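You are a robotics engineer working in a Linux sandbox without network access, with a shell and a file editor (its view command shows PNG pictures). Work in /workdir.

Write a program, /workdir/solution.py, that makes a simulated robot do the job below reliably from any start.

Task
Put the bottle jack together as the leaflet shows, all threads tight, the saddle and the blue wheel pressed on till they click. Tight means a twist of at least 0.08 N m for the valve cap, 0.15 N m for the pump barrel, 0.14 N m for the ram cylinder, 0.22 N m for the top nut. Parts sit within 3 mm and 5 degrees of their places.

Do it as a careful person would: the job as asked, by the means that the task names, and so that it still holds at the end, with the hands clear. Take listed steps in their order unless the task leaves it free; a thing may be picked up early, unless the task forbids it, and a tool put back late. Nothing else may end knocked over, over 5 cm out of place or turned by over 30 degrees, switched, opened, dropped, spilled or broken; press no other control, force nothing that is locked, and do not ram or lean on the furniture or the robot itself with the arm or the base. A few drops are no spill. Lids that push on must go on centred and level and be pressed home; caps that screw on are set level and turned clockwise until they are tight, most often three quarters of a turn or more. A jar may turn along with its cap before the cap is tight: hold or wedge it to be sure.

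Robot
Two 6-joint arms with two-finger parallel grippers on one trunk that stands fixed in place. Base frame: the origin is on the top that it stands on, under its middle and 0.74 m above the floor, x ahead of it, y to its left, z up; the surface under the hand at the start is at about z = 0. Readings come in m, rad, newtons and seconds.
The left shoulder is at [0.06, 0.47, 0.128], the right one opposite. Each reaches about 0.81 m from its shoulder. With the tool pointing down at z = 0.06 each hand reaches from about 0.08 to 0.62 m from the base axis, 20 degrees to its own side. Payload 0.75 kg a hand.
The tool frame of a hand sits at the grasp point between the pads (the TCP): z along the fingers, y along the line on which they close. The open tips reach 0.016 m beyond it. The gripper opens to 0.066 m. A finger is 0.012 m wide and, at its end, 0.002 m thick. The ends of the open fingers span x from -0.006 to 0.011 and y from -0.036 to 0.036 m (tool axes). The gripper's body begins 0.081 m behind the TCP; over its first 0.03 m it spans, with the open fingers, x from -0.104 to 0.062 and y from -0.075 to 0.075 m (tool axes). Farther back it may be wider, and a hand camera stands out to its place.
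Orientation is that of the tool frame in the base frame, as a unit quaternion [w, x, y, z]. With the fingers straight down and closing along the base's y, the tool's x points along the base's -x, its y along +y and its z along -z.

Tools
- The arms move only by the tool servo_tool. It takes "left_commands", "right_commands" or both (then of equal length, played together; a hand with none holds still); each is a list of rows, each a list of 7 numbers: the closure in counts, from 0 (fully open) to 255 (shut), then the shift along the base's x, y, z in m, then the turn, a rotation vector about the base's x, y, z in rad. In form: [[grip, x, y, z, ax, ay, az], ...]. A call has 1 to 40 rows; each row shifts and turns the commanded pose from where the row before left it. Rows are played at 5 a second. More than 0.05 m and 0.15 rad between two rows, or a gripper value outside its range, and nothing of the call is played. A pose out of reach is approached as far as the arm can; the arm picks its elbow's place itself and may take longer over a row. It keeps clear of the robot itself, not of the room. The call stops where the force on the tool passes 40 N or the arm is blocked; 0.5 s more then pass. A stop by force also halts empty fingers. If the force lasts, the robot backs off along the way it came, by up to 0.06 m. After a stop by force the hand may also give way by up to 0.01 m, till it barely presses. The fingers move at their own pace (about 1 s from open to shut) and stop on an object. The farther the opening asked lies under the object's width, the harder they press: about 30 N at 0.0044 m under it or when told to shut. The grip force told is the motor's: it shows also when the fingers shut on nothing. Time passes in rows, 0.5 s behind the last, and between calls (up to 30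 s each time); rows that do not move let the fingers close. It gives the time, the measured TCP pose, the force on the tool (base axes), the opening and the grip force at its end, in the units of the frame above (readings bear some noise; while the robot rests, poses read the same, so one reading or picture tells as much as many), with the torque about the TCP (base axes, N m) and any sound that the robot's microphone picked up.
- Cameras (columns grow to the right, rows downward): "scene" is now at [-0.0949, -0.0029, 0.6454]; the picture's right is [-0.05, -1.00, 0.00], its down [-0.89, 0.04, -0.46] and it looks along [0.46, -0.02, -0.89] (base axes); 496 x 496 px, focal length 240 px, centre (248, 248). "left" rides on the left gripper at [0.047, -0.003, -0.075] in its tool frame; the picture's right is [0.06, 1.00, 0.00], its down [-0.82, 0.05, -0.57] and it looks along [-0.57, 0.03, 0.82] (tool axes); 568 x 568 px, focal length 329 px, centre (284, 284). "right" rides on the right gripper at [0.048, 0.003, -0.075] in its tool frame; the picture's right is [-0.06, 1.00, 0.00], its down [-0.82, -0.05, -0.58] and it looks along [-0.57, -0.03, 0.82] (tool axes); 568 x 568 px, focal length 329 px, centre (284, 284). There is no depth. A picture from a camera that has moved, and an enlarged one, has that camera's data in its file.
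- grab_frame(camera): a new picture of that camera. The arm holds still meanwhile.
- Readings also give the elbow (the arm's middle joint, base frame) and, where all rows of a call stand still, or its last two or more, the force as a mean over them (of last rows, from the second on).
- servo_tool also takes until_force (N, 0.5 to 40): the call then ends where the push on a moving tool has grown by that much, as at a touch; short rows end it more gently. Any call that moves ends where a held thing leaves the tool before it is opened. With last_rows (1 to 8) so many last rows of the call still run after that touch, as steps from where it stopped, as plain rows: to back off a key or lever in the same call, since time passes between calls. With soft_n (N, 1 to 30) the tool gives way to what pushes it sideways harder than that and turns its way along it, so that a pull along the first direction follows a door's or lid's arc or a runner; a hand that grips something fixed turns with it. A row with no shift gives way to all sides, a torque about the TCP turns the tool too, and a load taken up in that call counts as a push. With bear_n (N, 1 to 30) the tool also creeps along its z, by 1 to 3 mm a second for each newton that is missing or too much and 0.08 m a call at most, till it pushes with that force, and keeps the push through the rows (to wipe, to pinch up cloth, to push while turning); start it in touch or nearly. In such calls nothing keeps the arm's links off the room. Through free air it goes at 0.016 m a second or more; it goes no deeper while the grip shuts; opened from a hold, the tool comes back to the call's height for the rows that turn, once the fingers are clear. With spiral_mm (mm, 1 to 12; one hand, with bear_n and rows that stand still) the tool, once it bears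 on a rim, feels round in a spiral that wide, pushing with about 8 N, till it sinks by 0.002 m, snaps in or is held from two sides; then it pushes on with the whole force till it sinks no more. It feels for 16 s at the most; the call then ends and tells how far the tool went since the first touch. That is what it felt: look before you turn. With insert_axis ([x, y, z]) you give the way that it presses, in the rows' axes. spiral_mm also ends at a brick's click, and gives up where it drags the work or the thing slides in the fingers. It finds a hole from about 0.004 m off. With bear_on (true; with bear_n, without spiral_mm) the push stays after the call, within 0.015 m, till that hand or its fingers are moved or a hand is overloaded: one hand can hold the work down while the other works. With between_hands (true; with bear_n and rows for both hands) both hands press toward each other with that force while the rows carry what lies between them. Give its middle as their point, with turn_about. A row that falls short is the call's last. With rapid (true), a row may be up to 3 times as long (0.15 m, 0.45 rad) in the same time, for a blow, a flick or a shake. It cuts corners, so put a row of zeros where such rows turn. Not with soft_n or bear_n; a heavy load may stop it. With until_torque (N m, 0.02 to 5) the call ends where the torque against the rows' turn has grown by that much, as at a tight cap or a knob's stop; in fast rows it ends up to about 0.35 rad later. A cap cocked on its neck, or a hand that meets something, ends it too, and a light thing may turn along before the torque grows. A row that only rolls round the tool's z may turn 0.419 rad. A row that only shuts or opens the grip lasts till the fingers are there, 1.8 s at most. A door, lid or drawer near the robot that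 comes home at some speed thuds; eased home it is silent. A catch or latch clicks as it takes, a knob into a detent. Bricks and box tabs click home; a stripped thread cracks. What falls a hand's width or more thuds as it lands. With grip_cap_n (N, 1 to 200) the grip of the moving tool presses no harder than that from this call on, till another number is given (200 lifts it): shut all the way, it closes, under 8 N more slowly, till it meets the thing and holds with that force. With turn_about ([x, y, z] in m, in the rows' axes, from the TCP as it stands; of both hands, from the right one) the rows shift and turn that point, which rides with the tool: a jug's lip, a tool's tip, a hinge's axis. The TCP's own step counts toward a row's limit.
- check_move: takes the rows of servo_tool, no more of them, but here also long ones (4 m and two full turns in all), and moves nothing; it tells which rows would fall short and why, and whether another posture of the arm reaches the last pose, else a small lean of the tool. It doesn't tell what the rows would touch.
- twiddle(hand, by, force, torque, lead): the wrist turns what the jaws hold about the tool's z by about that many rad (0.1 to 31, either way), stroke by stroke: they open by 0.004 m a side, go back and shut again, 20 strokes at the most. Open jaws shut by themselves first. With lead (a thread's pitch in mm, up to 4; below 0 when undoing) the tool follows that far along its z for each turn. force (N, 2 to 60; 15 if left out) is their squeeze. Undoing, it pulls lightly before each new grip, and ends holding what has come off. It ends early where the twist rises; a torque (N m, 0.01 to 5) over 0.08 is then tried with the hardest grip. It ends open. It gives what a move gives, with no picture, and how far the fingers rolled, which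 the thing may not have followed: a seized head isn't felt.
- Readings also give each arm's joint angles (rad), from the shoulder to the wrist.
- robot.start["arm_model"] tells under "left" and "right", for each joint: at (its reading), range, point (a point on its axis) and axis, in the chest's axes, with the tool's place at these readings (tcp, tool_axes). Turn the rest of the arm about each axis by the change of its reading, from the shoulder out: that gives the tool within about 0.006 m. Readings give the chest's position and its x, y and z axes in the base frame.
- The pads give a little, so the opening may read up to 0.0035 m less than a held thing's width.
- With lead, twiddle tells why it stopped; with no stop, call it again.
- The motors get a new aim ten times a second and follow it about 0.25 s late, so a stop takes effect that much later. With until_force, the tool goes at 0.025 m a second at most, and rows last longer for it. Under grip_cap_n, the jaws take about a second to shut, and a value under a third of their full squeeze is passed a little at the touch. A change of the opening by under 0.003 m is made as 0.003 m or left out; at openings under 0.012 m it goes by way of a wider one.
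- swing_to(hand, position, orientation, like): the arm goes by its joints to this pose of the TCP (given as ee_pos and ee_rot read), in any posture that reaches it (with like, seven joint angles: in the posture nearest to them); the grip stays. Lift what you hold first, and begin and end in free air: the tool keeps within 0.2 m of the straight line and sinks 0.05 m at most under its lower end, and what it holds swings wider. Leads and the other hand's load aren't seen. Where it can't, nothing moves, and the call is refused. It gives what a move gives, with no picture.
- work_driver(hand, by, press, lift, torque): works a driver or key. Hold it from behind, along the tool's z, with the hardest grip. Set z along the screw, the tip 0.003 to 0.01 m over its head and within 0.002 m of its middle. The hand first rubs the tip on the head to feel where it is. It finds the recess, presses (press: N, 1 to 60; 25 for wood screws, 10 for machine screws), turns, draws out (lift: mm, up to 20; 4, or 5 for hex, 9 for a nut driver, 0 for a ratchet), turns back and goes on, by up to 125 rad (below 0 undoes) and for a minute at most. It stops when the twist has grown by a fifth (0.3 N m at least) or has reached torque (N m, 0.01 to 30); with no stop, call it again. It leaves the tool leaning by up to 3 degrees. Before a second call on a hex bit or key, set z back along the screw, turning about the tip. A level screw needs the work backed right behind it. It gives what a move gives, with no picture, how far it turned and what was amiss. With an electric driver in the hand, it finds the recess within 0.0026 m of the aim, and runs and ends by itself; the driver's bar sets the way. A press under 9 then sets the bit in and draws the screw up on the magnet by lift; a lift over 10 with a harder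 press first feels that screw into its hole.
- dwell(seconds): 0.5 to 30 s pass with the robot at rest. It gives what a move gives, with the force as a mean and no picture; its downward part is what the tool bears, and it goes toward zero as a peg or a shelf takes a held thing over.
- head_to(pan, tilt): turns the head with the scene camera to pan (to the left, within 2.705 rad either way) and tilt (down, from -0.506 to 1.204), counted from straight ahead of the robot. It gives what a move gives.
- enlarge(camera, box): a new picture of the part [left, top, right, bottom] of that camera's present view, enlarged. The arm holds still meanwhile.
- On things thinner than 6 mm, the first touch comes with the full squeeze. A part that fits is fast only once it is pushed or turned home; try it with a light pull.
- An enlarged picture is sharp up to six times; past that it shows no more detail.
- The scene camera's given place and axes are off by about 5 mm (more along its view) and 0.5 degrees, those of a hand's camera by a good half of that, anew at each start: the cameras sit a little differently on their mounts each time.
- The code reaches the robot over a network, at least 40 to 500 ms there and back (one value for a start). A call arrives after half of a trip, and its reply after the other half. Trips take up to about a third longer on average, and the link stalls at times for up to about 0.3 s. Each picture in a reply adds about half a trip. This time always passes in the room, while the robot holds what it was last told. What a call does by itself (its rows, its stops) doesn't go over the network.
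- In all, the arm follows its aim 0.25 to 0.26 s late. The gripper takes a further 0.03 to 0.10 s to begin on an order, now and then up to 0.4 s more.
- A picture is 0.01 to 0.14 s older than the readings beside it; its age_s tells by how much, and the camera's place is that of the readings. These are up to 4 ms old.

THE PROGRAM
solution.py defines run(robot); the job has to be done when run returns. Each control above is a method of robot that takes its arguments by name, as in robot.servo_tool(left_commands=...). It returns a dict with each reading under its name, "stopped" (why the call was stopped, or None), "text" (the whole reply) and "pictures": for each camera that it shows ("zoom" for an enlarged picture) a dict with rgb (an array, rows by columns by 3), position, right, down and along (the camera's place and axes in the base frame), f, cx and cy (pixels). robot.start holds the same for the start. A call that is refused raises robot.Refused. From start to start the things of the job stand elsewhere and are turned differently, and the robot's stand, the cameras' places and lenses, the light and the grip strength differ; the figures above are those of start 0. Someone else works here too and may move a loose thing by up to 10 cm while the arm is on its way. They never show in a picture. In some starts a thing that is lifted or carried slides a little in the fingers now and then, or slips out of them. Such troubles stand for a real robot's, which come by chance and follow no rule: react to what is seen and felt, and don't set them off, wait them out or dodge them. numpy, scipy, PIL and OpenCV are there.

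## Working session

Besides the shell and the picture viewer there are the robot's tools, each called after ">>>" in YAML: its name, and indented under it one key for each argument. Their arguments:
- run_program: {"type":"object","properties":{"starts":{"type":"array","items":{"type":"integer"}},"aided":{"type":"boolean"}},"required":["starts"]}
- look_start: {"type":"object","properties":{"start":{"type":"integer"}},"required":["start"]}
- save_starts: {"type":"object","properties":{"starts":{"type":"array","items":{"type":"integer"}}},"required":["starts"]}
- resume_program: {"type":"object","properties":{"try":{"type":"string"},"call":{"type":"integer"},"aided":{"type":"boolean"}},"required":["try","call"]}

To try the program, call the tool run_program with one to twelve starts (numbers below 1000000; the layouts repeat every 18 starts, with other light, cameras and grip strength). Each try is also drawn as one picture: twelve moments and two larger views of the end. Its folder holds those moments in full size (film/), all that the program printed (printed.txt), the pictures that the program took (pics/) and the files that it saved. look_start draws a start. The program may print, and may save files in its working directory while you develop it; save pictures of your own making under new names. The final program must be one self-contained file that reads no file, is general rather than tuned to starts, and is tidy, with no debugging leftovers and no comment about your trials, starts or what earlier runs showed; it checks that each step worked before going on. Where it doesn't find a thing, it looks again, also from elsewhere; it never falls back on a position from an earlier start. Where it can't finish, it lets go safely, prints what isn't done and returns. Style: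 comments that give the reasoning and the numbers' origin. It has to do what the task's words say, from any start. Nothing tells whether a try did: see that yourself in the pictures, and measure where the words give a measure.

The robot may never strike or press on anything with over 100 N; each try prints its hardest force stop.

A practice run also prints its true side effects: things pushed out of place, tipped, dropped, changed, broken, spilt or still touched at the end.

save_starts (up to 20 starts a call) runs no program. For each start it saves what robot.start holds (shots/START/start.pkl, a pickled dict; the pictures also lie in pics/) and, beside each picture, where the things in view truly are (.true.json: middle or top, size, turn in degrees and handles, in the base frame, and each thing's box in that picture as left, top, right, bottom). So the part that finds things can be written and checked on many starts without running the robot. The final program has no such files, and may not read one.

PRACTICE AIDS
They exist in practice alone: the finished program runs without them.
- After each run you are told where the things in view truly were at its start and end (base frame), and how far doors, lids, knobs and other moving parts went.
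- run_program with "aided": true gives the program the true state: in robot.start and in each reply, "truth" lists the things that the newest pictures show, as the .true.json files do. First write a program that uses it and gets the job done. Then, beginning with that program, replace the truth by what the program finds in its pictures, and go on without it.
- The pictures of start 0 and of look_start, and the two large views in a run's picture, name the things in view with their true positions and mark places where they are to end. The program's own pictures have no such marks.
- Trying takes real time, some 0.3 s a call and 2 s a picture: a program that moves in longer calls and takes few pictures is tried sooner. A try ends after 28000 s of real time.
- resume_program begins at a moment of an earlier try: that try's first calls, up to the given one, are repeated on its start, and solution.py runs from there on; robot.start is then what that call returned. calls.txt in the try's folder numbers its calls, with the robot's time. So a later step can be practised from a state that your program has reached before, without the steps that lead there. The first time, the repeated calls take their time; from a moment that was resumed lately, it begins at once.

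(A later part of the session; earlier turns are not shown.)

```bash
cd /workdir/dev; sed -n 1,420p m9*.py
```

```text
# ---------------------------------------------------------------- handling things

SPRINGINESS = 0.87 * MM   # how far the aim lies beyond a touch for each newton
TIPS = np.array([3, 0, 16.6]) * MM   # the middle between the fingertips, in the tool's axes


class Hands(Bench):
    """Taking things up, setting them down and sliding the base."""

    def lookout(self, arm, thing, tool):
        """Joint angles from which to look at a thing before it is taken: on the way in, unless the
        view from there is too flat or too close to tell where it lies."""
        room, poses = self.room(arm), [drawn_back(tool, 0.07)]
        for far, lean in itertools.product((0.19, 0.25), (0, 0.3, -0.3, 0.6, -0.6)):
            rot = turn(tool[:3, 1] * lean) @ swing(tool[:3, 2], -Z) @ tool[:3, :3]
            poses.append(pose(thing.centre - rot @ carry(arm.mount, [0, -0.2 * far, far]), rot))
        for T in poses:
            camera, q = T @ arm.mount, arm.joints(T)
            seen = carry(inv(camera) @ thing.T, skin_of(thing.kind))
            if (unit(thing.centre - camera[:3, 3])[2] < -0.7 and np.mean(np.abs(seen[:, :2] / seen[:, 2:]).max(axis=1) < 0.8) > 0.9
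                    and (T is poses[0] or leeway(q) > 0 and room.clearance(q, OPEN) > 0.015)):
                return q
        return arm.joints(poses[0])

    def refind(self, arm, thing, tool):
        """Correct a loose thing's pose from a picture by the hand that is to take it."""
        solids, found = SHAPE[thing.kind], False
        self.travel(arm, self.lookout(arm, thing, tool))
        for again in (False, True):
            pic = self.go_and_look(arm, thing.centre, 0.22) if again else arm.look()
            if pic is None:
                break
            others = seen_by(pic, self.bodies(without=[thing])) + arm.in_view()
            reach = 0.025 * pic.f / np.linalg.norm(thing.centre - pic.T[:3, 3])
            (score, T), margin = settle(pic, solids, thing.T, reach, others), 1
            # From afar or end on, the ends of these are hard to tell apart.
            if thing.kind == "barrel" or thing.kind in ("lever", "ram") and abs(T[2, 2]) < 0.5:
                other_way = settle(pic, solids, spun(solids, T, HALF) if abs(T[2, 2]) < 0.5 else T @ overturned(41), 6, others)
                log("other way", other_way[0])
                margin = abs(other_way[0] - score)
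                if other_way[0] > score + 0.02:
                    score, T = other_way
            log("refind", thing.kind, score, (T - thing.T)[:3, 3] * 1e3, turn_of(T @ inv(thing.T))[2] / DEG, pic=pic, kind=thing.kind, T=T, width=arm.width, mount=arm.mount)
            # From the side, the ram may be seen before the leaflet, which is as grey as it is.
            if score > (0.72 if thing.kind == "ram" and not again else 0.62):
                thing.T, found = T, True
                if margin > 0.035:
                    break
        if not found:
            self.loose.remove(thing)
            self.refuted.append(thing)
            raise Trouble("the %s is not where it was" % thing.kind)

    @staticmethod
    def seal_in_hand(arm, pic, held, twists, slide):
        """How well a seal is seen near that pose in the fingers, and its pose there. It may have
        slid by some mm, and rolled about its wall by about one of these angles, far side up."""
        fingers, pads = arm.in_view(load=False), inv(held) @ pose(PAD)

        def fitted(start, twist, swivel, reaches):
            T = prior = start @ pads @ pose(rot=np.array([twist, swivel, 0]) * DEG) @ inv(pads)
            for reach in reaches:
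                T, share, _ = fit(pic, SHAPE["seal"], T, [slide * MM] * 3 + [5 * DEG] * 3, fingers, reach, prior, pads)
            return share, T

        trials = [fitted(inv(arm.mount) @ held, -np.sign(held[1, 3]) * twist, 0, (12, 7, 4)) for twist in twists]
        # The fit is apt to catch on the wrong one of the ring's close edges, which leaves the share under 0.68.
        for _ in range(4):
            share, T = max(trials, key=lambda trial: trial[0])
            trials += [fitted(T, *turns, (7, 4)) for turns in ((5, 0), (-5, 0), (0, 6), (0, -6)) if share < 0.68]
        log("seal in hand", share, arm.width * 1e3, step_between(pose(PAD), arm.mount @ T @ pads) * ([1e3] * 3 + [1 / DEG] * 3), pic=pic, kind="seal", held=held, seen=arm.mount @ T, mount=arm.mount, width=arm.width)
        return share, arm.mount @ T

    def check_seal(self, arm, pic):
        """Correct the seal's pose in the fingers, and tell whether it has left the one that it was meant to have."""
        thing, held = arm.load
        share, seen = self.seal_in_hand(arm, pic, held, (0, 10, 20, 30, 40), 2)
        arm.load = thing, seen if share > 0.55 else held
        return share < 0.55 or seen[:3, 2] @ inv(hold_on(arm.hold))[:3, 2] < np.cos(12 * DEG)

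    def check_load(self, arm, pic):
        """Correct the load's pose in the fingers, and tell whether it has swivelled between
        them. It is taken to have moved only where that fits the picture clearly better."""
        thing, held = arm.load
        if thing.kind == "seal":
            return self.check_seal(arm, pic)
        prior, pads, fingers = inv(arm.mount) @ held, inv(held) @ pose(PAD), arm.in_view(load=False)
        solids = SHAPE[thing.kind]

        whole = Outline(pic, solids, prior, fingers).weight.sum() + 1e-9

        def fitted(start, slide, swivel, reaches):
            T, doubt = start, [slide * MM, min(slide, 1.2) * 0.6 * MM, slide * MM, min(swivel, 1) * DEG, swivel * DEG, min(swivel, 1) * DEG]
            for reach in reaches:
                T, share, _ = fit(pic, solids, T, doubt, fingers, reach, start, pads)
            # A quarter of any outline finds edges by chance, and a pose that shows less of it proves less.
            return (share - 0.25) * min(1, Outline(pic, solids, T, fingers).weight.sum() / whole), T

        first, trials = fitted(prior, 0.7, 0.4, (6, 4)), [fitted(prior, 3, 3 if heavy(arm) else 1, (20, 10, 4))]
        # The flutes on the wheel's rim would pass for its edges at a swivel.
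        if first[0] < 0.35 and arm.jolted and thing.kind != "wheel":
            trials += [fitted(prior @ pads @ pose(rot=Y * swivel * DEG) @ inv(pads), 2, 6, (10, 4)) for swivel in range(-40, 41, 8)]
        elif first[0] < 0.35:
            trials += [fitted(shifted(prior, -pic.T[2, :3] * by), 3, 1, (10, 4)) for by in (0.005, 0.01)]
        second = max(trials, key=lambda trial: trial[0])
        seen = arm.mount @ (second if second[0] > first[0] + 0.08 else first)[1]
        log("load", thing.kind, arm.jolted, arm.width * 1e3, *[(round(s, 2), step_between(pose(PAD), arm.mount @ T @ pads) * ([1e3] * 3 + [1 / DEG] * 3)) for s, T in (first, second)], pic=pic, kind=thing.kind, held=held, seen=seen, mount=arm.mount, width=arm.width)
        arm.load = thing, seen
        swivel = wrap(np.arctan2(seen[0, 2], -seen[2, 2]) - arm.hold.lean)
        if abs(swivel) > 5 * DEG:
            arm.hold = arm.hold._replace(lean=arm.hold.lean + swivel)
        return abs(swivel) > 5 * DEG

    def check_base(self, arm, pic, earlier=None):
        """Correct the base's place. Gives its pose as seen from here, which takes in what the arm's own is still
        off by. From close up there may be too little of it to see; what was seen just before then holds."""
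        others = seen_by(pic, self.bodies(without=[self.base])) + arm.in_view()
        T = prior = inv(pic.T) @ self.base.T
        if len(Outline(pic, self.base.solids, T, others).points) < 60:
            log("base out of view")
            return self.base.T
        for reach in (12, 5):
            T, share, _ = fit(pic, self.base.solids, T, [4 * MM, 4 * MM, 1.5 * MM, 0.3 * DEG, 0.3 * DEG, 2 * DEG], others, reach, prior)
        seen = pic.T @ T
        log("base", share, step_between(self.base.T, seen) * ([1e3] * 3 + [1 / DEG] * 3), pic=pic, Tc=T, mount=arm.mount, width=arm.width, n=len(self.to_fit))
        if share < 0.35:
            if earlier is None:
                raise Trouble("the base is not where it was")
            return earlier
        self.base.T = upright(seen)
        return seen

    @staticmethod
    def aim_at_wall(arm, tool):
        """A seal's wall has to be met within a millimetre, so its height too is taken from a close look. A canted hand aims
        a little deeper and to one side: the lower finger is to touch first, as the upper one would pin the wall and roll it."""
        pic = arm.look()
        T = prior = inv(pic.T) @ tool @ inv(hold_on(arm.hold))
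        for reach in (8, 4):
            T, share, _ = fit(pic, SHAPE["seal"], T, [3 * MM] * 3 + [0.5 * DEG] * 3, arm.in_view(), reach, prior)
        log("wall", share, (arm.mount @ T - arm.mount @ prior)[:3, 3] * 1e3)
        if share > 0.55:
            tool = shifted(tool, np.clip((pic.T @ T - pic.T @ prior)[:3, 3], -2.5 * MM, 2.5 * MM))
        return nudged(tool, [0, -1.8 * MM * np.sign(arm.hold.cant), MM, 0, 0, 0]) if arm.hold.cant else tool

    def close_on(self, arm, tool, kind, without=()):
        """Go in to a hold, with the fingers as far open as there is room for, and close them."""
        width, room = HOLDS[kind][0] * MM, self.room(arm, without)
        way = [arm.joints(drawn_back(tool, by)) for by in (0, 0.015)]
        arm.open_to(width + next((more for more in (0.018, 0.013) if all(
            room.clearance(q, min(OPEN, width + more), enough=MM, table=False) >= MM for q in way)), 0.008))
        if arm.off(drawn_back(tool, 0.07), TIPS) > 0.022:
            self.travel(arm, arm.joints(drawn_back(tool, 0.07)))
        arm.line_to(drawn_back(tool, 0.025))
        arm.settle_at(drawn_back(tool, 0.025), 2.5 * MM)
        if kind == "seal":
            tool = self.aim_at_wall(arm, tool)
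        arm.settle_at(tool, 0.8 * MM)
        arm.settle_at(tool, 1.5 * MM)
        log("at hold", step_between(tool, arm.T) * 1e3)
        if kind in RINGS and arm.hold.station == FLUSH:   # a millimetre over the table, the tips would slip off it
            self.bear(arm, -Z, 6, 2)
        # Under the full squeeze the fingers' edges would sink into a seal; 2 mm under its width gives some 12 N.
        arm.grip(0 if kind != "seal" else 0.004 if arm.hold.cant else 0.0025)
        log("gripped", arm.width * 1e3, arm.squeeze, step_between(tool, arm.T) * 1e3)

    def pick(self, thing, move):
        """Take a thing up, unless it turns out to lie so differently that the
        move has to be planned anew. A seal that hangs askew is put back."""
        arm, width = move.arm, HOLDS[thing.kind][0] * MM
        thing.T, arm.hold, arm.jolted = move.start.T, move.hold, False
        self.park(self.other(arm))
        arm.open_to(width + 0.018)
        self.refind(arm, thing, move.take)
        hold = inv(move.start.T) @ move.take
        site = Site({arm: self.room(arm, [thing])}, thing.kind, thing.T)
        strain, way = site.strain(arm, thing.T @ hold)
        if strain == np.inf or site.squeeze(arm, way) == np.inf or np.linalg.norm(turn_of(inv(move.start.T) @ thing.T)) > 0.5:
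            return False
        self.close_on(arm, thing.T @ hold, thing.kind, [thing])
        if thing.kind == "seal" and arm.squeeze < 2:   # the fingers have missed its wall, or rolled it flat
            arm.grip(opening(arm.width))
            self.draw_back(arm)
            return False
        self.loose.remove(thing)
        self.lifted.add(thing.kind)
        if abs(arm.width - width) > min(3.5 * MM, 0.7 * width):
            raise Trouble("the fingers did not close on the %s" % thing.kind)
        held = inv(arm.T) @ thing.T
        # The fingers have brought it into the middle between them.
        arm.load = thing, shifted(held, -Y * carry(held, carry(hold, PAD))[1])
        self.ease(arm)
        # The first millimetres go slowly and straight, off the washer's peg and clear of the neighbours.
        start = arm.T
        for height in (0.006, 0.013):
            arm.step_to(shifted(start, Z * height))
        # Under a load the arm trails its aim by centimetres.
        arm.settle_at(shifted(start, Z * 0.04), 6 * MM)
        if thing.kind == "seal" and self.check_seal(arm, arm.look()):
            self.set_down(arm)
        return arm.load is not None

    def aim(self, arm, S, tool):
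        """The tool's pose that puts its load at S, turned about the load's axis so as to be like tool."""
        thing, held = arm.load
        spin = yaw_of(inv(S) @ tool @ held)
        if thing.kind == "lever":
            spin = np.round(spin / HALF) * HALF
        return S @ pose(rot=Z * spin) @ inv(held)

    def bear(self, arm, way, force, seconds=1.0, **options):
        arm.push = -way[2] * force
        return arm.play([STILL] * round(seconds * 5), bear_n=force, insert_axis=[float(v) for v in way], **options)

    @staticmethod
    def wriggle(arm, tool, sink, wide=None):
        """Lower the aim, and bring the load over where it is with the tool at that pose; with wide, sweep it to and fro about there, by up
        to so many mm along the tool's x and y. Only the wrist goes sideways, as the big joints jump by millimetres when they turn back."""
        times = np.linspace(0, 1, 4 if wide is None else 41)[:, None]
        marks = np.sqrt(np.sin(HALF * times)) * np.sin(FULL * times * (6, 5)) * (0 if wide is None else wide * MM)
        marks[1:] += ((tool - arm.T) @ arm.load[1])[:2, 3] @ arm.T[:2, :2]
        steps = np.diff(marks, axis=0) @ arm.T[:3, :2].T
        return arm.play(np.c_[steps - Z * sink / len(steps), np.cross(arm.T[:3, 2], steps) / HAND])

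    def press(self, arm, tool, force, done=lambda: False):
        """Press straight down over a pose of the tool, up to a force. Bearing down strays by a millimetre
        for each 4 N, so it goes in steps that take that out. Gives how far over that pose the hand gets."""
        wound = np.zeros(6)
        for _ in range(24):
            if done() or arm.force[2] > force:
                break
            wound += arm.step_to(shifted(tool, Z * ((arm.T - tool)[2, 3] - 0.003)))
            log("press", (arm.T - tool)[:3, 3] * 1e3, arm.force)
        arm.play([STILL] * 4)
        height = (arm.T - tool)[2, 3]
        arm.shift_aim(-wound)
        return height

    def ease(self, arm):
        """Take the downward push off, so that the hand doesn't lurch when it opens. What the
        reading has beyond the push that was asked for is the joints' friction."""
        push, arm.push = min(arm.force[2], arm.push + 1), 0
        if push > 2:
            arm.play([np.r_[Z * push * SPRINGINESS, 0, 0, 0]])

    def let_go(self, arm):
        self.ease(arm)
        load, arm.load, width = arm.load, None, arm.width
        if load or arm.squeeze > 2:
            arm.grip(opening(width))
        log("let go", arm.T[:3, 3] * 1e3, arm.force)
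        if load and load[0].kind == "seal":
            self.shed_seal(arm, shifted(load[1], Y * np.sign(load[1][1, 3]) * (arm.width - width) / 2))
        self.draw_back(arm)

    def shed_seal(self, arm, held):
        """Rubber may cling to the finger inside it, at that pose. Its weight peels
        it off by and by, so the hand waits at its place till it is seen to be gone."""
        start = arm.T
        for _ in range(6):
            for by in (0.005, 0.012):
                arm.step_to(drawn_back(start, by))
            share, held = self.seal_in_hand(arm, arm.look(), held, (0, -12, -24, -36), 1)
            if share < 0.6:
                return
            arm.settle_at(start)
            arm.play([STILL] * 40)

    def draw_back(self, arm):
        # The first millimetres go in steps, as the hand strays sideways when it sets off.
        start, room = arm.T, self.room(arm)
        for by in (0.005, 0.012):
            arm.step_to(drawn_back(start, by))
        ends = [q for q in (arm.joints(drawn_back(start, by)) for by in (0.045, 0.065, 0.085)) if leeway(q) > -0.05]
        if ends:
            arm.line_to(tool_at(arm.shoulder, next((q for q in ends if room.clearance(q, arm.width) > 0.012), ends[-1])))

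    def put(self, arm, S, tool):
        """Set the load down on the table."""
        thing, _ = arm.load
        self.travel(arm, arm.joints(shifted(self.aim(arm, S, tool), Z * 0.04)))
        self.check_load(arm, arm.look())
        tool = self.aim(arm, S, tool)
        arm.line_to(shifted(tool, Z * 0.012), speed=0.012)
        arm.settle_at(shifted(tool, Z * 0.003), 1.5 * MM)
        reply = self.bear(arm, -Z, 2, 1.4)
        log("put", state(arm, tool, Z, reply))
        thing.T = shifted(S, ((arm.T @ arm.load[1])[:3, 3] - S[:3, 3]) * [1, 1, 0])
        self.loose.append(thing)
        self.let_go(arm)

    def set_down(self, arm):
        """Set the load down wherever that is easiest. A seal goes back on its rack if it can. On the table the
        fingertips stand out beyond a ring, and it falls that little; the washer then lies flat, however it was tipped."""
        (thing, _), rooms = arm.load, {arm: self.room(arm)}
        if thing.kind == "washer":
            arm.hold, arm.jolted = arm.hold._replace(lean=0), False
            arm.load = thing, inv(hold_on(arm.hold))
        racked = [Site(rooms, thing.kind, thing.T)] if thing.kind == "seal" and thing.T[2, 3] > 0.01 else []
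        station, lean, _, cant, _ = arm.hold
        lift = (FLUSH - station + 6 * abs(np.sin(lean)) + 8 * abs(np.sin(cant))) * MM if thing.kind in RINGS else 0
        for sites, fall in ((racked, 0), (stages(rooms, thing.kind, [arm.T[:3, 3]], lift), lift)):
            cost, tool, site = min(((*site.best(arm, arm.hold), site) for site in sites),
                                   key=lambda offer: offer[0], default=(np.inf, None, None))
            if cost < np.inf:
                self.put(arm, site.T, tool)
                thing.T = shifted(thing.T, -Z * fall)
                return
        raise Trouble("there is no place to set the %s down" % thing.kind)

    def rake(self, thing):
        """Push a thing that no hand can take toward free room where one can, with closed
        fingers, and not as it has been tried before. It has to be looked for anew then."""
        skin, centre = carry(thing.T, skin_of(thing.kind)), thing.centre * [1, 1, 0]
        rooms = rooms_of(self, self.bodies(without=[thing]))

        def promise(way):
            room = sum(rooms[self.arms["left"]].gap(skin + way @ Y * far, table=False) for far in (0.01, 0.04, 0.06))
            inward = way @ Y @ unit(X * 0.3 - centre)
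            return room + 0.015 * inward + 0.06 * Site(rooms, thing.kind, shifted(thing.T, way @ Y * 0.04)).workable()

        ways = sorted((turn(Z * yaw) for yaw in np.arange(0, FULL, FULL / 16)), key=promise, reverse=True)
        shares = (0.8, 0.55) if thing.T[2, 2] < -0.5 else (0.55, 0.75)   # what stands on its head is pushed over
        for way, share, cant, lean, roll, arm in itertools.product(ways[:9], shares, (0, 25, -25), (0, 30, -30), (0, HALF), rooms):
            height, (across, along, up) = share * skin[:, 2].max(), ((skin - centre) @ way).T
            # The fingers' backs slope by one in two.
            behind = np.min((along - (up - height) / 2)[(up > height - 2 * MM) & (np.abs(across) < 0.012)], initial=0) - 3 * MM
            tool = pose(centre + way @ [0, behind, height], way @ turn(Z * roll) @ DOWN @ turn(X * cant * DEG) @ turn(Y * lean * DEG)) @ pose(-TIPS)
            path = [shifted(tool, Z * 0.05), tool, shifted(tool, way @ Y * 0.045)]
            if not arm.mishaps_at(tool, 0.02) and all(leeway(q) > 0 and rooms[arm].clearance(q, 0, enough=MM) > 0 for q in map(arm.joints, path)):
                arm.mishaps.append(tool)
                log("rake", thing.kind, arm.side, way @ Y, share, cant, lean, roll, behind * 1e3)
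                self.park(self.other(arm))
                arm.grip(0.002)
                self.travel(arm, arm.joints(path[0]))
                for by in (0.02, 0):
                    arm.settle_at(shifted(tool, Z * by))
                self.loose.remove(thing)
                arm.line_to(path[2], speed=0.004)
                self.draw_back(arm)
                raise Trouble("the %s had to be pushed out of its corner" % thing.kind)
        raise Trouble("no hand can get at the %s" % thing.kind)

    def set_aside(self, thing, places):
        """Take one step toward getting a thing clear of the base at these places."""
        thing = blocker(self, thing, None) or thing
        move = move_aside(self, thing, places)
        if move is None:
            self.rake(thing)
        log("aside", thing.kind, move.cost, move.arm.side, move.goal.T[:3, 3] * 1e3)
        if self.pick(thing, move):
            self.put(move.arm, move.goal.T, move.leave)

    def slide_base(self, slide):
        """Pull the base along by its post. The aim is always a centimetre ahead, so it runs on till the base follows."""
        arm = slide.arm
        self.park(self.other(arm))
        arm.open_to(0.05)
        self.travel(arm, arm.joints(drawn_back(self.base.T @ slide.hold, 0.07)))
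        start = upright(self.check_base(arm, arm.look()))
        self.close_on(arm, start @ slide.hold, "base")
        if abs(arm.width - HOLDS["base"][0] * MM) > 6 * MM and abs(arm.width - 0.023) > 3.5 * MM:
            raise Trouble("the fingers did not close on the base's post")
        hold, scale = inv(start) @ arm.T, np.array([1, 1, 0, 0, 0, 0.1])
        whole = row_between(start, slide.goal) * scale
        length, wound = np.linalg.norm(whole), np.zeros(6)
        # Pulling up by some 9 N takes that much off the table's friction.
        arm.play([np.r_[Z * 0.008, 0, 0, 0]])
        for _ in range(2):
            for _ in range(10 + int(length / 0.003)):
                self.base.T = upright(arm.T @ inv(hold))
                done = row_between(start, self.base.T) * scale @ whole / length
                if done > length - 0.002:
                    break
                wound += arm.step_to(between(start, slide.goal, min(1, (max(done, 0) + 0.01) / length)) @ hold)
                log("drag", done * 1e3, step_between(slide.goal, arm.T @ inv(hold)) * ([1e3] * 3 + [1 / DEG] * 3), arm.force, arm.width * 1e3)
            # The post twists in the fingers by some degrees, which has to be made up for.
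            pic = arm.look()
            share, seen, _ = self.base_in(pic, arm)
            log("dragged", share, step_between(slide.goal, pic.T @ seen) * ([1e3] * 3 + [1 / DEG] * 3))
            if share > 0.45:
                self.base.T = upright(pic.T @ seen)
                hold = inv(self.base.T) @ arm.T
        arm.shift_aim(-wound)
        arm.play([np.r_[-Z * 0.008, 0, 0, 0]])
        self.let_go(arm)
        self.measure_base()

    def place_base(self):
        """See to it that the base stands where the arms reach all of it and the handle has room."""
        for _ in range(3):
            slide = None if suits(self, self.base.T, 1.7, 0.006) else best_slide(self)
            if slide is None:
                return
            log("slide", slide.arm.side, slide.cost, (slide.goal - self.base.T)[:2, 3], wrap(yaw_of(slide.goal) - yaw_of(self.base.T)) / DEG, [t.kind for t in slide.in_the_way(self)])
            for _ in range(12):
                for thing in slide.in_the_way(self)[:1]:
                    self.set_aside(thing, slide.places)
            if slide.in_the_way(self):
                raise Trouble("the base's way can't be cleared")
            self.slide_base(slide)


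# ---------------------------------------------------------------- the job

PATIENCE = 7200   # seconds after which no step is tried anew; the job takes about a third of that


def tipped(off, height, tilt):
    """The poses of a ring that is so many mm off its seat and over it, and hangs down by so many degrees, to six sides."""
    return [pose(rot=Z * side) @ pose((off * MM, 0, height * MM), Y * tilt * DEG) for side in np.arange(0, FULL, FULL / 6)]


# How a part may lie at its seat without being home, in the seat's axes. A seal lies level on its spigot, is jammed on it or
# hangs down on one side; the washer leans on its stud; the lever is short of the fork's back, or has its nose on top of it.
AMISS = {"seal": [pose(Z * 0.01), *tipped(2, 3.5, 8), *tipped(5.5, 3.5, 14)], "washer": tipped(3.5, 9.7, 44),
         "lever": [*(pose(Z * by * MM) for by in (5, 9, 13)), pose((-0.024, 0, 0.0067), Y * 24 * DEG)]}
```

```bash
cd /workdir/dev; sed -n 420,944p m9*.py
```

```text
class Job(Hands):

    def fetch(self, seat):
        """Take a part for that seat, by way of the table if need be. Gives the arm, and its tool's pose at the seat."""
        for arm in self.arms.values():
            if arm.load:
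                site = seat_site({arm: Room(arm, self.bodies())}, seat, self.base)
                cost, tool = site.best(arm, arm.hold) if arm.load[0].kind == seat.kind else (np.inf, None)
                if cost < np.inf:
                    return arm, tool
                self.set_down(arm)
        for _ in range(12):
            things = [thing for thing in self.loose if thing.kind == seat.kind]
            if not things:
                raise Trouble("the %s is not to be seen" % seat.kind)
            thing = min(things, key=lambda thing: np.linalg.norm(thing.centre - self.base.centre))
            if thing.doubtful:
                self.inspect(thing)
                continue
            other = blocker(self, thing, seat)
            if other:
                self.set_aside(other, [self.base.T])
                continue
            move = first_move(self, thing, seat)
            if move is None:
                if not seat_site(rooms_of(self, self.bodies(without=[thing])), seat, self.base).workable():
                    raise Trouble("no hand can get at its seat")
                self.rake(thing)
            log("plan", seat.kind, move.cost, move.arm.side, "tilts", [round(np.arccos(np.clip(-T[2, 2], -1, 1)) / DEG) for T in (move.take, move.leave)], "to", move.goal.T[:3, 3] * 1e3, "cam", (inv(self.base.T) @ move.leave)[:2, 0], "hold", move.hold)
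            if self.pick(thing, move):
                if move.goal.seat:
                    return move.arm, move.leave
                self.put(move.arm, move.goal.T, move.leave)
        raise Trouble("the %s can't be taken" % seat.kind)

    def bring(self, arm, seat, tool):
        """Bring the load to just before its seat. Gives the tool's pose with it seated."""
        out = self.base.T[:3, :3] @ seat.way
        self.park(self.other(arm))
        self.travel(arm, arm.joints(shifted(self.aim(arm, self.base.T @ seat.entry, tool), out * (seat.clear + 0.024))))
        base, frail = None, seat.kind in FRAIL
        for back in (seat.clear + 0.017, seat.depth + 0.006, seat.depth + 0.002) if frail else (seat.clear + 0.012, seat.depth + 0.002):
            pic = arm.look()
            swivelled = self.check_load(arm, pic)
            base = self.check_base(arm, pic, base)
            tool = self.aim(arm, base @ seat.entry, tool)
            if swivelled and not seat_site({arm: self.room(arm)}, seat, self.base).admits(arm, tool):
                raise Trouble("the %s has swivelled in the fingers" % seat.kind)
            (self.lower if frail and back < seat.clear + 0.012 else self.advance)(arm, tool, out, back)
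        for _ in range(0 if frail else 4):
            left, aside = self.miss(arm, tool, out)
            if aside > 0.5 * MM:
                arm.step_to(shifted(tool, out * max(left - 0.5 * MM, seat.depth + 0.7 * MM)))
                log("trim", state(arm, tool, out))
        return tool

    @staticmethod
    def miss(arm, tool, out):
        """How far the load's leading end is from where it is with the tool at that pose: along the way in, and across it."""
        end = arm.load[1][:3, 3]
        off = carry(arm.T, end) - carry(tool, end)
        return off @ out, np.linalg.norm(np.cross(off, out))

    def advance(self, arm, tool, out, back, tries=2):
        """Go in till the tool is that far back from a pose. Steps that all go the same way leave the joints' friction
        as it is, so each takes out what the last one strayed by. It ends where the hand doesn't follow."""
        left, stuck = self.miss(arm, tool, out)[0], 0
        for _ in range(40):
            if left < back + MM or stuck == tries:
                break
            was = left
            arm.step_to(shifted(tool, out * max(back, left - np.clip(0.4 * (left - back), 0.003, 0.014))))
            left = self.miss(arm, tool, out)[0]
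            stuck = stuck + 1 if left > was - 0.7 * MM else 0
            log("advance", state(arm, tool, out))

    def lower(self, arm, tool, out, back):
        """Go down till the tool is that far over a pose, with the big joints all the time going the same way."""
        for _ in range(9):
            over = self.miss(arm, tool, out)[0] - back
            if over < 0.7 * MM:
                break
            self.wriggle(arm, tool, min(over, 0.003))
            log("lower", state(arm, tool, out))

    def feel_in(self, arm, seat, tool):
        """Sweep a frail load over its seat, wider and wider and bearing on it with some 2 N, till it sinks in."""
        free, sweep = np.clip(arm.force[2], -1, 1.5), np.array([0.3 if seat.kind == "lever" else 0.9, 1])
        for wide in (2.2, 2.2, 2.5, 3, 3.5, 4.5, 5.5):
            self.wriggle(arm, tool, np.clip((free + 2.5 - arm.force[2]) * SPRINGINESS, -0.004, 0.002), wide * sweep)
            log("wriggle", wide, state(arm, tool, Z))
            if self.miss(arm, tool, Z)[0] < seat.depth - 2.5 * MM:
                break

    def push_in(self, arm, seat, tool):
        """Push the load in lightly. Where it catches on a rim, feel round for the way in. Gives how far it is short of its seat."""
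        out, frail = self.base.T[:3, :3] @ seat.way, seat.kind in FRAIL

        def left():
            return self.miss(arm, tool, out)[0]

        for radius in (0, 0) if frail else (0, 3, 4):
            if frail:
                self.feel_in(arm, seat, tool)
            elif radius:
                reply = self.bear(arm, -out, 8, spiral_mm=radius)
                log("spiral", state(arm, tool, out, reply))
            else:
                self.advance(arm, tool, out, seat.depth - 0.003)
            was = np.inf
            for _ in range(12):
                if left() > was - 0.5 * MM:
                    break
                was = left()
                # A push strays sideways, so a long bore is followed in steps once the part is in it.
                if seat.short + 0.02 < was < seat.depth - 0.008:
                    self.advance(arm, tool, out, seat.short + 0.01)
                reply = self.bear(arm, -out, 2 if frail else 4, 1 + np.clip(left() - seat.short, 0, 0.016) / 0.016)
                log("bear", state(arm, tool, out, reply))
            if self.miss(arm, tool, out)[1] > 0.007:   # it has slid off beside its seat
                break
            # Fingers that have taken a valve low meet the port first; let go, it drops the rest.
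            if left() < seat.short + (7 if seat.kind == "valve" else 2.5) * MM:
                return left()
        raise Trouble("the %s does not go in" % seat.kind)

    def push_lever_home(self, arm, seat, tool):
        """Slide the lever along the fork's floor up to its back wall, which brings the holes in line.
        Where its nose catches in a hole of the fork, it tries again nearer to either side."""
        out, across = self.base.T[:3, :2].T
        home, left = shifted(tool, -out * np.linalg.norm(seat.entry - seat.T) + Z * self.miss(arm, tool, Z)[0]), 0
        self.ease(arm)
        for width in (opening(arm.width), 0):   # let go for a moment, it lies down flat if it has swivelled
            arm.grip(width)
        for aside in (0, 1.5, -1.5, 3, -3):
            lane = shifted(home, across * aside * MM)
            if aside:
                arm.step_to(shifted(lane, out * (left + 0.002)))
            self.advance(arm, lane, out, 0)
            reply = self.bear(arm, -out, 3, 2)
            log("home", aside, state(arm, home, out, reply))
            left = self.miss(arm, home, out)[0]
            if left < 2.2 * MM:
                return
        raise Trouble("the lever does not go home")

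    def withdraw(self, arm, seat):
        """Get a hand clear of whatever it was at, with its load if it has one."""
        if arm.load:
            out = self.base.T[:3, :3] @ seat.way
            off = (arm.T @ arm.load[1] - self.base.T @ seat.entry)[:3, 3]
            start, far = arm.T, seat.clear + 0.02 - off @ out
            if np.linalg.norm(np.cross(off, out)) > 0.015 or far < 0:
                out, far = Z, max(0, 0.05 - carry(arm.T @ arm.load[1], skin_of(arm.load[0].kind))[:, 2].min())
            self.ease(arm)
            arm.jolted = True
            for by in np.arange(0.005, far + 0.01, 0.012):
                arm.step_to(shifted(start, out * by))
        elif self.room(arm).clearance(arm.q, arm.width) < 0.012 or arm.T[2, 3] < 0.15:
            self.let_go(arm)

    def flatten(self, arm, seat, tool):
        """Press the washer, which may have tipped in the fingers, level on the stud's top. It comes
        down 4 mm toward one finger, so that it meets the stud on both sides of the line that it tips about."""
        beside = Seat("washer", seat.T[:3, 3] / MM + (inv(self.base.T) @ tool)[:3, 1] * 4 + Z * 4, seat.depth / MM)
        arm.jolted = False
        tool = self.bring(arm, beside, tool)
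        self.lower(arm, tool, Z, beside.depth - 0.003)
        reply = self.bear(arm, -Z, 7, 2.4)
        log("flatten", state(arm, tool, Z, reply))
        self.withdraw(arm, beside)
        arm.jolted = False

    def tips_washer(self, arm):
        """Whether the washer is tipped by more than it can be with the stud through it, which is 18 degrees."""
        load, hold, arm.jolted = arm.load, arm.hold, True
        self.check_load(arm, arm.look())
        level = (arm.T @ arm.load[1])[2, 2]
        log("washer tilt", np.arccos(level) / DEG)
        arm.load, arm.hold = load, hold
        return level < np.cos(28 * DEG)

    def insert(self, seat):
        """Fetch the part and put it on its seat. Gives the arm, which still holds it, and its tool's pose."""
        for last in (False, False, True):
            arm, tool = self.fetch(seat)
            if seat.kind == "washer" and arm.jolted:
                self.flatten(arm, seat, tool)
            tool, thing = self.bring(arm, seat, tool), arm.load[0]
            self.clicks = arm.clicks
            if seat.kind == "seal":   # there is no room for a finger between it and its spigot, so it drops the last bit
                arm.step_to(shifted(tool, Z * seat.short))
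                log("lowered", state(arm, tool, Z))
                return arm, tool
            short = self.push_in(arm, seat, tool)
            if seat.kind == "washer" and self.tips_washer(arm):
                raise Trouble("the washer has tipped on its stud")
            # The cylinder's ends look alike, but only one has a thread. The other sinks to the floor of the ring.
            if seat.kind != "cylinder" or short > 0.4 * seat.short or not thing.either_way or last:
                return arm, tool
            self.withdraw(arm, seat)
            self.set_down(arm)
            thing.T, thing.either_way = thing.T @ overturned(EITHER_WAY["cylinder"]), False

    def free_roll(self, arm, tool, width):
        """How far the open hand can roll back and forth from that pose, within its range and without touching."""
        room, q, roll = self.room(arm), arm.joints(tool), np.eye(6)[5]

        def free(angle):
            return leeway(q + roll * angle) > 0 and room.clearance(q + roll * angle, width, enough=0.005, tips=False) > 2 * MM

        return [max([0, *itertools.takewhile(free, sign * np.arange(0.04, HALF, 0.04))], key=abs) for sign in (-1, 1)]

    def screw(self, arm, seat, tool):
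        """Turn the part till it is tight, in strokes as long as there is room for."""
        kind, (torque, pitch) = seat.kind, SCREWED[seat.kind]
        size, (station, *_) = HOLDS[kind]
        width = min(OPEN, (size + (18 if kind == "nut" else 12)) * MM)
        thread = FULL * seat.short / (pitch * MM)

        def rolled(T, angle, down=0.0):
            return T @ pose(PAD + Z * down, Z * angle) @ pose(-PAD)

        # Each stroke starts with the pads squarely on the part's axis.
        square = self.base.T @ seat.T @ hold_on(Hold(station))
        square = rolled(square, yaw_of(inv(square) @ tool))
        low, high = self.free_roll(arm, square, width)
        low, high = min(low, -stroke(kind) / 2), max(high, stroke(kind) / 2)
        low = max(low, min(-HALF / 2, high - HALF) - 0.6 * (kind == "nut"))
        flats = FULL / 6 if kind == "nut" else 0.01   # the fingers must come back onto the nut's flats
        log("strokes", low, high)
        self.ease(arm)
        arm.load, turned, stops, firm = None, 0, 0, 0
        for _ in range(int(2.5 * thread / min(high - low, HALF)) + 8):
            back = low + (turned - low) % flats
            start = rolled(square, back, min(0, turned / thread - 1) * seat.short)
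            arm.grip(width)
            arm.follow([np.r_[arm.q[:5], arm.joints(start)[5]]], speed=0.08, rapid=True)
            arm.settle_at(start, 1.2 * MM, PAD, tries=4)
            arm.grip(0)
            if abs(arm.width - size * MM) > (8 if kind == "nut" else 3.5) * MM:
                raise Trouble("the fingers did not close on the %s" % kind)
            # A stop takes a quarter of a second, so the end of the thread is neared slowly.
            by, brisk = min(high - back, HALF), 0.9 * thread - turned
            by, speed = (min(by, brisk), 0.035) if brisk > 0.3 and not stops else (by, 0.01)
            before, roll = arm.T, arm.q[5]
            twist = arm.twist  # DEV
            reply = arm.follow([arm.joints(rolled(before, angle, angle / thread * seat.short + MM))
                                for angle in np.linspace(0, by, 12)[1:]], speed, until_torque=1.5 * torque)
            gain = arm.q[5] - roll
            turned += gain
            if gain > 0.3:
                square = shifted(square, self.off_axis(before, arm.T, square))
            log("stroke", turned, "twist", twist, arm.twist, "off", step_between(start, before)[:3] * 1e3, (carry(arm.T, PAD) - carry(before, PAD)) * 1e3, "sq", (carry(square, PAD) - carry(self.base.T, seat.T[:3, 3]))[:2] * 1e3, arm.force, arm.width * 1e3, (reply["stopped"] or "")[:20], reply["text"].count("heard"))
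            # One stop might be a rub. The thread is at its end when a fresh grip gets no farther than
            # the pads and joints give; thrice, if it should be longer than it has been so far.
            stops = stops + 1 if reply["stopped"] else 0
            firm = firm + 1 if stops and gain < 0.45 else 0
            if stops >= 2 and firm >= (1 if turned > 0.75 * thread else 3):
                return arm.grip(width)
            if turned > 2 * thread:
                break
        raise Trouble("the %s does not get tight" % kind)

    @staticmethod
    def off_axis(before, after, square):
        """By how much to shift the hand for its next stroke. The last one went round the part's true axis, which
        moves if the base does, and ended with that axis between the pads. Along them, it may lie on their middle 2.5 mm."""
        R, (a, b, aimed) = (after @ inv(before))[:2, :2], (carry(T, PAD)[:2] for T in (before, after, square))
        along = before[:2, 0] @ (np.linalg.solve(np.eye(2) - R, b - R @ a) - aimed)
        shifts = 0.7 * (along - np.clip(along, -1.5 * MM, MM)), 0.8 * after[:2, 1] @ (b - aimed)
        return np.r_[np.c_[before[:2, 0], after[:2, 1]] @ np.clip(shifts, -2 * MM, 2 * MM), 0]

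    def reach_over(self, seat, station, width, leans=(0,)):
        """Bring an empty hand over a part that is on its seat. Gives the arm, and its tool's pose for that place on the part."""
        site = seat_site(rooms_of(self, self.bodies()), Seat(seat.kind, seat.T[:3, 3] / MM, 20), self.base)
        site.width = width
        cost, tool, arm = min(((*site.best(arm, Hold(station, lean * DEG)), arm) for arm in self.arms.values() for lean in leans),
                              key=lambda offer: offer[0] + 0.3 * np.linalg.norm(offer[2].T[:3, 3] - site.T[:3, 3]))
        if cost == np.inf:
            raise Trouble("no hand can get at the %s" % seat.kind)
        log("reach over", seat.kind, cost, arm.side, (inv(self.base.T) @ tool)[:2, 0])
        hold = inv(self.base.T) @ tool
        self.park(self.other(arm))
        self.travel(arm, arm.joints(drawn_back(tool, 0.045)))
        arm.grip(opening(width))
        return arm, self.check_base(arm, arm.look()) @ hold

    def centre_seal(self, arm, tool, off):
        """Close the fingers round a seal that lies off its spigot by that much, as nearly along that as there is room
        for. tool has its tips on the seal's seat. On the tank, they reach under that for a side that hangs down.
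        Gives the tool's pose as it has been turned, or None if the seal jams the fingers."""
        room, tips = self.room(arm), carry(tool, TIPS)
        low, aside = Z * (0.002 if tips[2] < 0.05 else -0.006), 0.5 * off
        tools = [pose(tips + low, Z * roll) @ pose(-tips) @ tool for roll in np.arange(-90, 91, 15) * DEG]
        ways = [(T, arm.joints(shifted(T, aside))) for T in tools if np.linalg.norm(off) > 2.2 * MM]
        tool = max((T for T, q in ways if leeway(q) > 0 and room.clearance(q, OPEN, enough=MM) > 0.5 * MM),
                   key=lambda T: abs(T[:3, 1] @ off), default=shifted(tool, low))
        arm.follow([np.r_[arm.q[:5], arm.joints(tool)[5]]])
        for height in (0.018, 0):
            arm.settle_at(shifted(tool, aside + Z * height), 1.5 * MM)
        arm.settle_at(tool, 0.8 * MM)
        arm.grip(0.053)
        log("centred", off * 1e3, tool[:2, 1], (arm.T - tool)[:3, 3] * 1e3, arm.width * 1e3, arm.force)
        closed = arm.width < 54.7 * MM
        arm.grip(0.062)
        arm.step_to(shifted(tool, Z * 0.022 - low))
        return shifted(tool, -low) if closed else None

    def tamp_seal(self, arm, tool, shift):
        """Press the seal down with both tips on its wall, that many mm to one side of its
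        middle if there is room. Gives how high over its seat they end, and leaves them over it."""
        room, width = self.room(arm), 2 * WALL * MM - MM
        for shift in shift * np.array([1, 0.8, 0.6, 0]):
            at, width = nudged(tool, [shift * MM, 0, 0, 0, 0, 0]), (2 * np.sqrt(WALL ** 2 - shift ** 2) - 1) * MM
            if room.clearance(arm.joints(shifted(at, Z * 0.004)), width, enough=MM, tips=False) > 0:
                break
        arm.grip(width)
        arm.settle_at(shifted(at, Z * 0.019), 0.6 * MM)
        height = self.press(arm, at, 24)
        log("pressed", shift, height * 1e3)
        for by in (0.01, 0.022):
            arm.step_to(shifted(at, Z * by))
        return height

    def press_seal(self, arm, seat):
        """Centre the seal on its spigot and press it down, till the tips end its thickness of 4 mm over
        its seat and it is not seen to lie aside. One that has jammed askew is rocked free. Tells whether it is home."""
        lie, height = self.look_at(seat, arm), 0
        for _ in range(4):
            arm, tool = self.reach_over(seat, 10, 0.056)
            tool = shifted(tool, carry(self.base.T, seat.T[:3, 3]) - carry(tool, TIPS))
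            tool = self.centre_seal(arm, tool, np.zeros(3) if lie is None else self.base.T[:3, :2] @ lie[:2, 3])
            shifts, height = (17, -17, 0) if height > 6.5 * MM else (0,), 0
            for shift in () if tool is None else shifts:
                height = self.tamp_seal(arm, tool, shift)
            self.draw_back(arm)
            lie = self.look_at(seat, arm)
            if 2.5 * MM < height < 6.5 * MM and (lie is None or np.linalg.norm(lie[:2, 3]) < 2.2 * MM):
                return True
            if lie is None and height < 2.5 * MM:
                break
        return False

    def click(self, arm, seat):
        """Press the part on till it clicks, which takes up to 25 N: in the fingers, and where they slide on it, with their tips."""
        for force in (12, 19) if arm and arm.load else ():
            if arm.clicks == self.clicks:
                reply = self.bear(arm, -Z, force, 2.4)
                log("press", force, state2(arm, arm.T, Z, reply))
        if arm and arm.clicks > self.clicks:
            return arm
        if arm:
            self.let_go(arm)
        top = 2 * middle(SHAPE[seat.kind])[2]
        arm, tool = self.reach_over(seat, top / MM + 7, 0.006, (0, 15, -15, 30, -30))
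        tool = shifted(tool, carry(self.base.T @ seat.T, Z * top) - carry(tool, TIPS))
        arm.grip(0.006)
        arm.settle_at(shifted(tool, Z * (seat.short + 0.004)))
        clicks = arm.clicks
        height = self.press(arm, tool, 32, lambda: arm.clicks > clicks)
        log("tips", height * 1e3, arm.clicks - clicks)
        # One that has clicked before stays silent, but then the tips get down to its seated height.
        if arm.clicks == clicks and height > 0.7 * seat.short:
            raise Trouble("the %s does not click" % seat.kind)
        return arm

    def how_it_lies(self, arm, seat, pic):
        """How well a picture shows the part at its seat, or in one of the ways in which it may be amiss there, and its pose in the seat's axes."""
        base = inv(pic.T) @ self.check_base(arm, pic)
        others, home, trials = [(self.base.solids, base)] + arm.in_view(), base @ seat.T, []
        for start, play in [(np.eye(4), 0.6)] + [(T, 1.5) for T in AMISS.get(seat.kind, ())]:
            T = prior = home @ start
            for reach in (8, 4):
                T, share, _ = fit(pic, SHAPE[seat.kind], T, [play * MM, play * MM, 2.5 * MM, 2 * play * DEG, 2 * play * DEG,
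                                                             (2 if seat.kind == "lever" else 20) * DEG], others, reach, prior)
            trials.append((share, inv(home) @ T))
        best = max(trials, key=lambda trial: trial[0])  # DEV
        log("seated", seat.kind, trials[0][0], best[0], best[1][:3, 3] * 1e3, np.arccos(min(1, best[1][2, 2])) / DEG, pic=pic, Tc=home @ best[1], base=base, kind=seat.kind, n=len(self.to_fit), mount=arm.mount, width=arm.width)
        return max(trials, key=lambda trial: trial[0])

    def look_at(self, seat, arm):
        """The part's pose in its seat's axes, or None if it is not seen there. The hand that has just left it looks
        first; where that leaves doubt, the nearer hand looks from two sides. Up to 45 % of its outline may find edges
        at an empty seat in one view, but hardly in most."""
        place, views = carry(self.base.T @ seat.T, middle(SHAPE[seat.kind])), []
        for along in [None] * bool(arm) + [unit(self.base.T[:3, :3] @ [0, side, -1.5]) for side in (1, -1)]:
            if along is not None:
                arm = self.nearer_arm(place)
            pic = arm.look() if along is None else self.go_and_look(arm, place, 0.16, along)
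            with contextlib.suppress(Trouble):
                views += [self.how_it_lies(arm, seat, pic)] if pic else []
            if views and views[-1][0] > 0.5:
                return views[-1][1]
        if not views:
            raise Trouble("the base is not where it was")
        if np.median([share for share, _ in views]) > 0.38:
            return max(views, key=lambda view: view[0])[1]
        return None

    def lies_right(self, arm, seat):
        """Whether the part is seen on its seat. A washer or lever that is amiss there is taken up again."""
        lie = self.look_at(seat, arm)
        if lie is not None and seat.kind in AMISS and (abs(lie[2, 3]) > 4 * MM or lie[2, 2] < np.cos(15 * DEG)):
            self.placed = False
            self.loose.append(Thing(seat.kind, self.base.T @ seat.T @ lie))
            self.fetch(seat)
            return False
        return lie is not None

    def fit_part(self, seat):
        arm = None
        if not self.placed:
            arm, tool = self.insert(seat)
            self.placed = True
        if seat.kind in SCREWED:
            if arm is None:
                arm, tool = self.reach_over(seat, HOLDS[seat.kind][1][0], HOLDS[seat.kind][0] * MM)
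            self.screw(arm, seat, tool)
        elif seat.kind in CLICKED:
            arm = self.click(arm, seat)
        elif seat.kind == "tank" and arm:
            self.bear(arm, -Z, 12, 2)   # firmly onto its seal
        elif seat.kind == "lever" and arm:
            self.push_lever_home(arm, seat, tool)
        if arm:
            self.let_go(arm)
        if not (self.press_seal if seat.kind == "seal" else self.lies_right)(arm, seat):
            self.placed = False
            raise Trouble("the %s is not on its seat" % seat.kind)
        self.base.fitted = self.base.fitted + seat.solids
        self.to_fit.pop(0)
        self.placed = False
        for arm in self.arms.values():
            arm.mishaps.clear()

    def take_back(self):
        """Count the part that was fitted last as a loose one, so that it is put in anew."""
        seat = STEPS[-len(self.to_fit) - 1]
        self.base.fitted = self.base.fitted[:-len(seat.solids)]
        self.to_fit.insert(0, seat)
        lie = self.look_at(seat, None)
        if lie is not None:
            self.loose.append(Thing(seat.kind, self.base.T @ seat.T @ lie))

    def recover(self, seat, failures):
        """After a trouble: get clear, and find out where everything is. Every second time a part that is still in the
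        fingers is taken anew; the washer less often, as it is hard to get off the table. A pin that the holes have
        twice refused shows that the lever is not in line."""
        for arm in self.arms.values():
            if not self.parked(arm):
                self.last_seen = arm.T[:3, 3]
                arm.mishaps.append(arm.T)
                self.placed &= not arm.load
                self.withdraw(arm, seat)
        self.refresh()
        regrip = [arm for arm in self.arms.values() if heavy(arm) or arm.load and failures % (4 if seat.kind == "washer" else 2) == 0]
        for arm in regrip:
            self.set_down(arm)
        self.measure_base()
        if seat.kind != "seal" and (self.placed or seat.kind in self.missing()):
            self.placed = self.look_at(seat, None) is not None
        if seat.kind == "pin" and regrip:
            self.take_back()
        self.search(any_rest=True)
        # A thin seal is hard to tell from the edges of its seat. If it is nowhere else, the fingers feel for it there.
        self.placed |= seat.kind == "seal" and "seal" in self.missing()

    def work(self):
        """Go through the steps. A step that goes wrong is tried again from what is then seen."""
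        failures, troubled, settled = collections.Counter(), False, None
        while self.to_fit:
            try:
                if troubled:
                    self.recover(self.to_fit[0], failures[self.to_fit[0]])
                # The base slides by and by as parts are screwed and pushed in.
                moved = settled is None or np.linalg.norm(row_between(settled, self.base.T) * [1, 1, 0, 0, 0, 0.1]) > 0.006
                if (troubled or moved) and not any(arm.load for arm in self.arms.values()):
                    self.place_base()
                    settled = self.base.T
                    save(self, "placed")  # DEV
                self.fit_part(self.to_fit[0])
                troubled = False
                save(self, str(len(STEPS) - len(self.to_fit) - 1))  # DEV
            except Trouble as trouble:
                seat, troubled = self.to_fit[0], True
                print("Trouble with the %s: %s." % (seat.kind, trouble))
                log("TROUBLE", trouble)
                failures[seat] += 1
                save(self, "trouble%d" % Spy.calls)  # DEV
                if failures[seat] > 8 or max(arm.clock for arm in self.arms.values()) > PATIENCE:
                    raise

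    def leave(self):
        """End with empty hands that are clear of everything. A load for which
        there is no good place is lowered till it touches, and let go there."""
        for arm in self.arms.values():
            with contextlib.suppress(Trouble):
                if self.to_fit and not self.parked(arm):
                    self.withdraw(arm, self.to_fit[0])
                if arm.load:
                    self.set_down(arm)
            with contextlib.suppress(Trouble):
                if arm.load:
                    self.park(arm)
                    for _ in range(4):
                        self.bear(arm, -Z, 3, 6)
                    self.let_go(arm)
                self.park(arm)


def run(robot):
    robot = Spy(robot)  # DEV
    job = Job(robot)
    try:
        job = begin(job)  # DEV
        job.survey() if job.base.T is None else None  # DEV
        job.work()
        print("The jack is put together.")
    except (Trouble, robot.Refused) as trouble:
        print("Stopped, as %s. Not fitted: %s." % (trouble, ", ".join(seat.kind for seat in job.to_fit)))
    if job.base.T is not None:
        job.leave()
```

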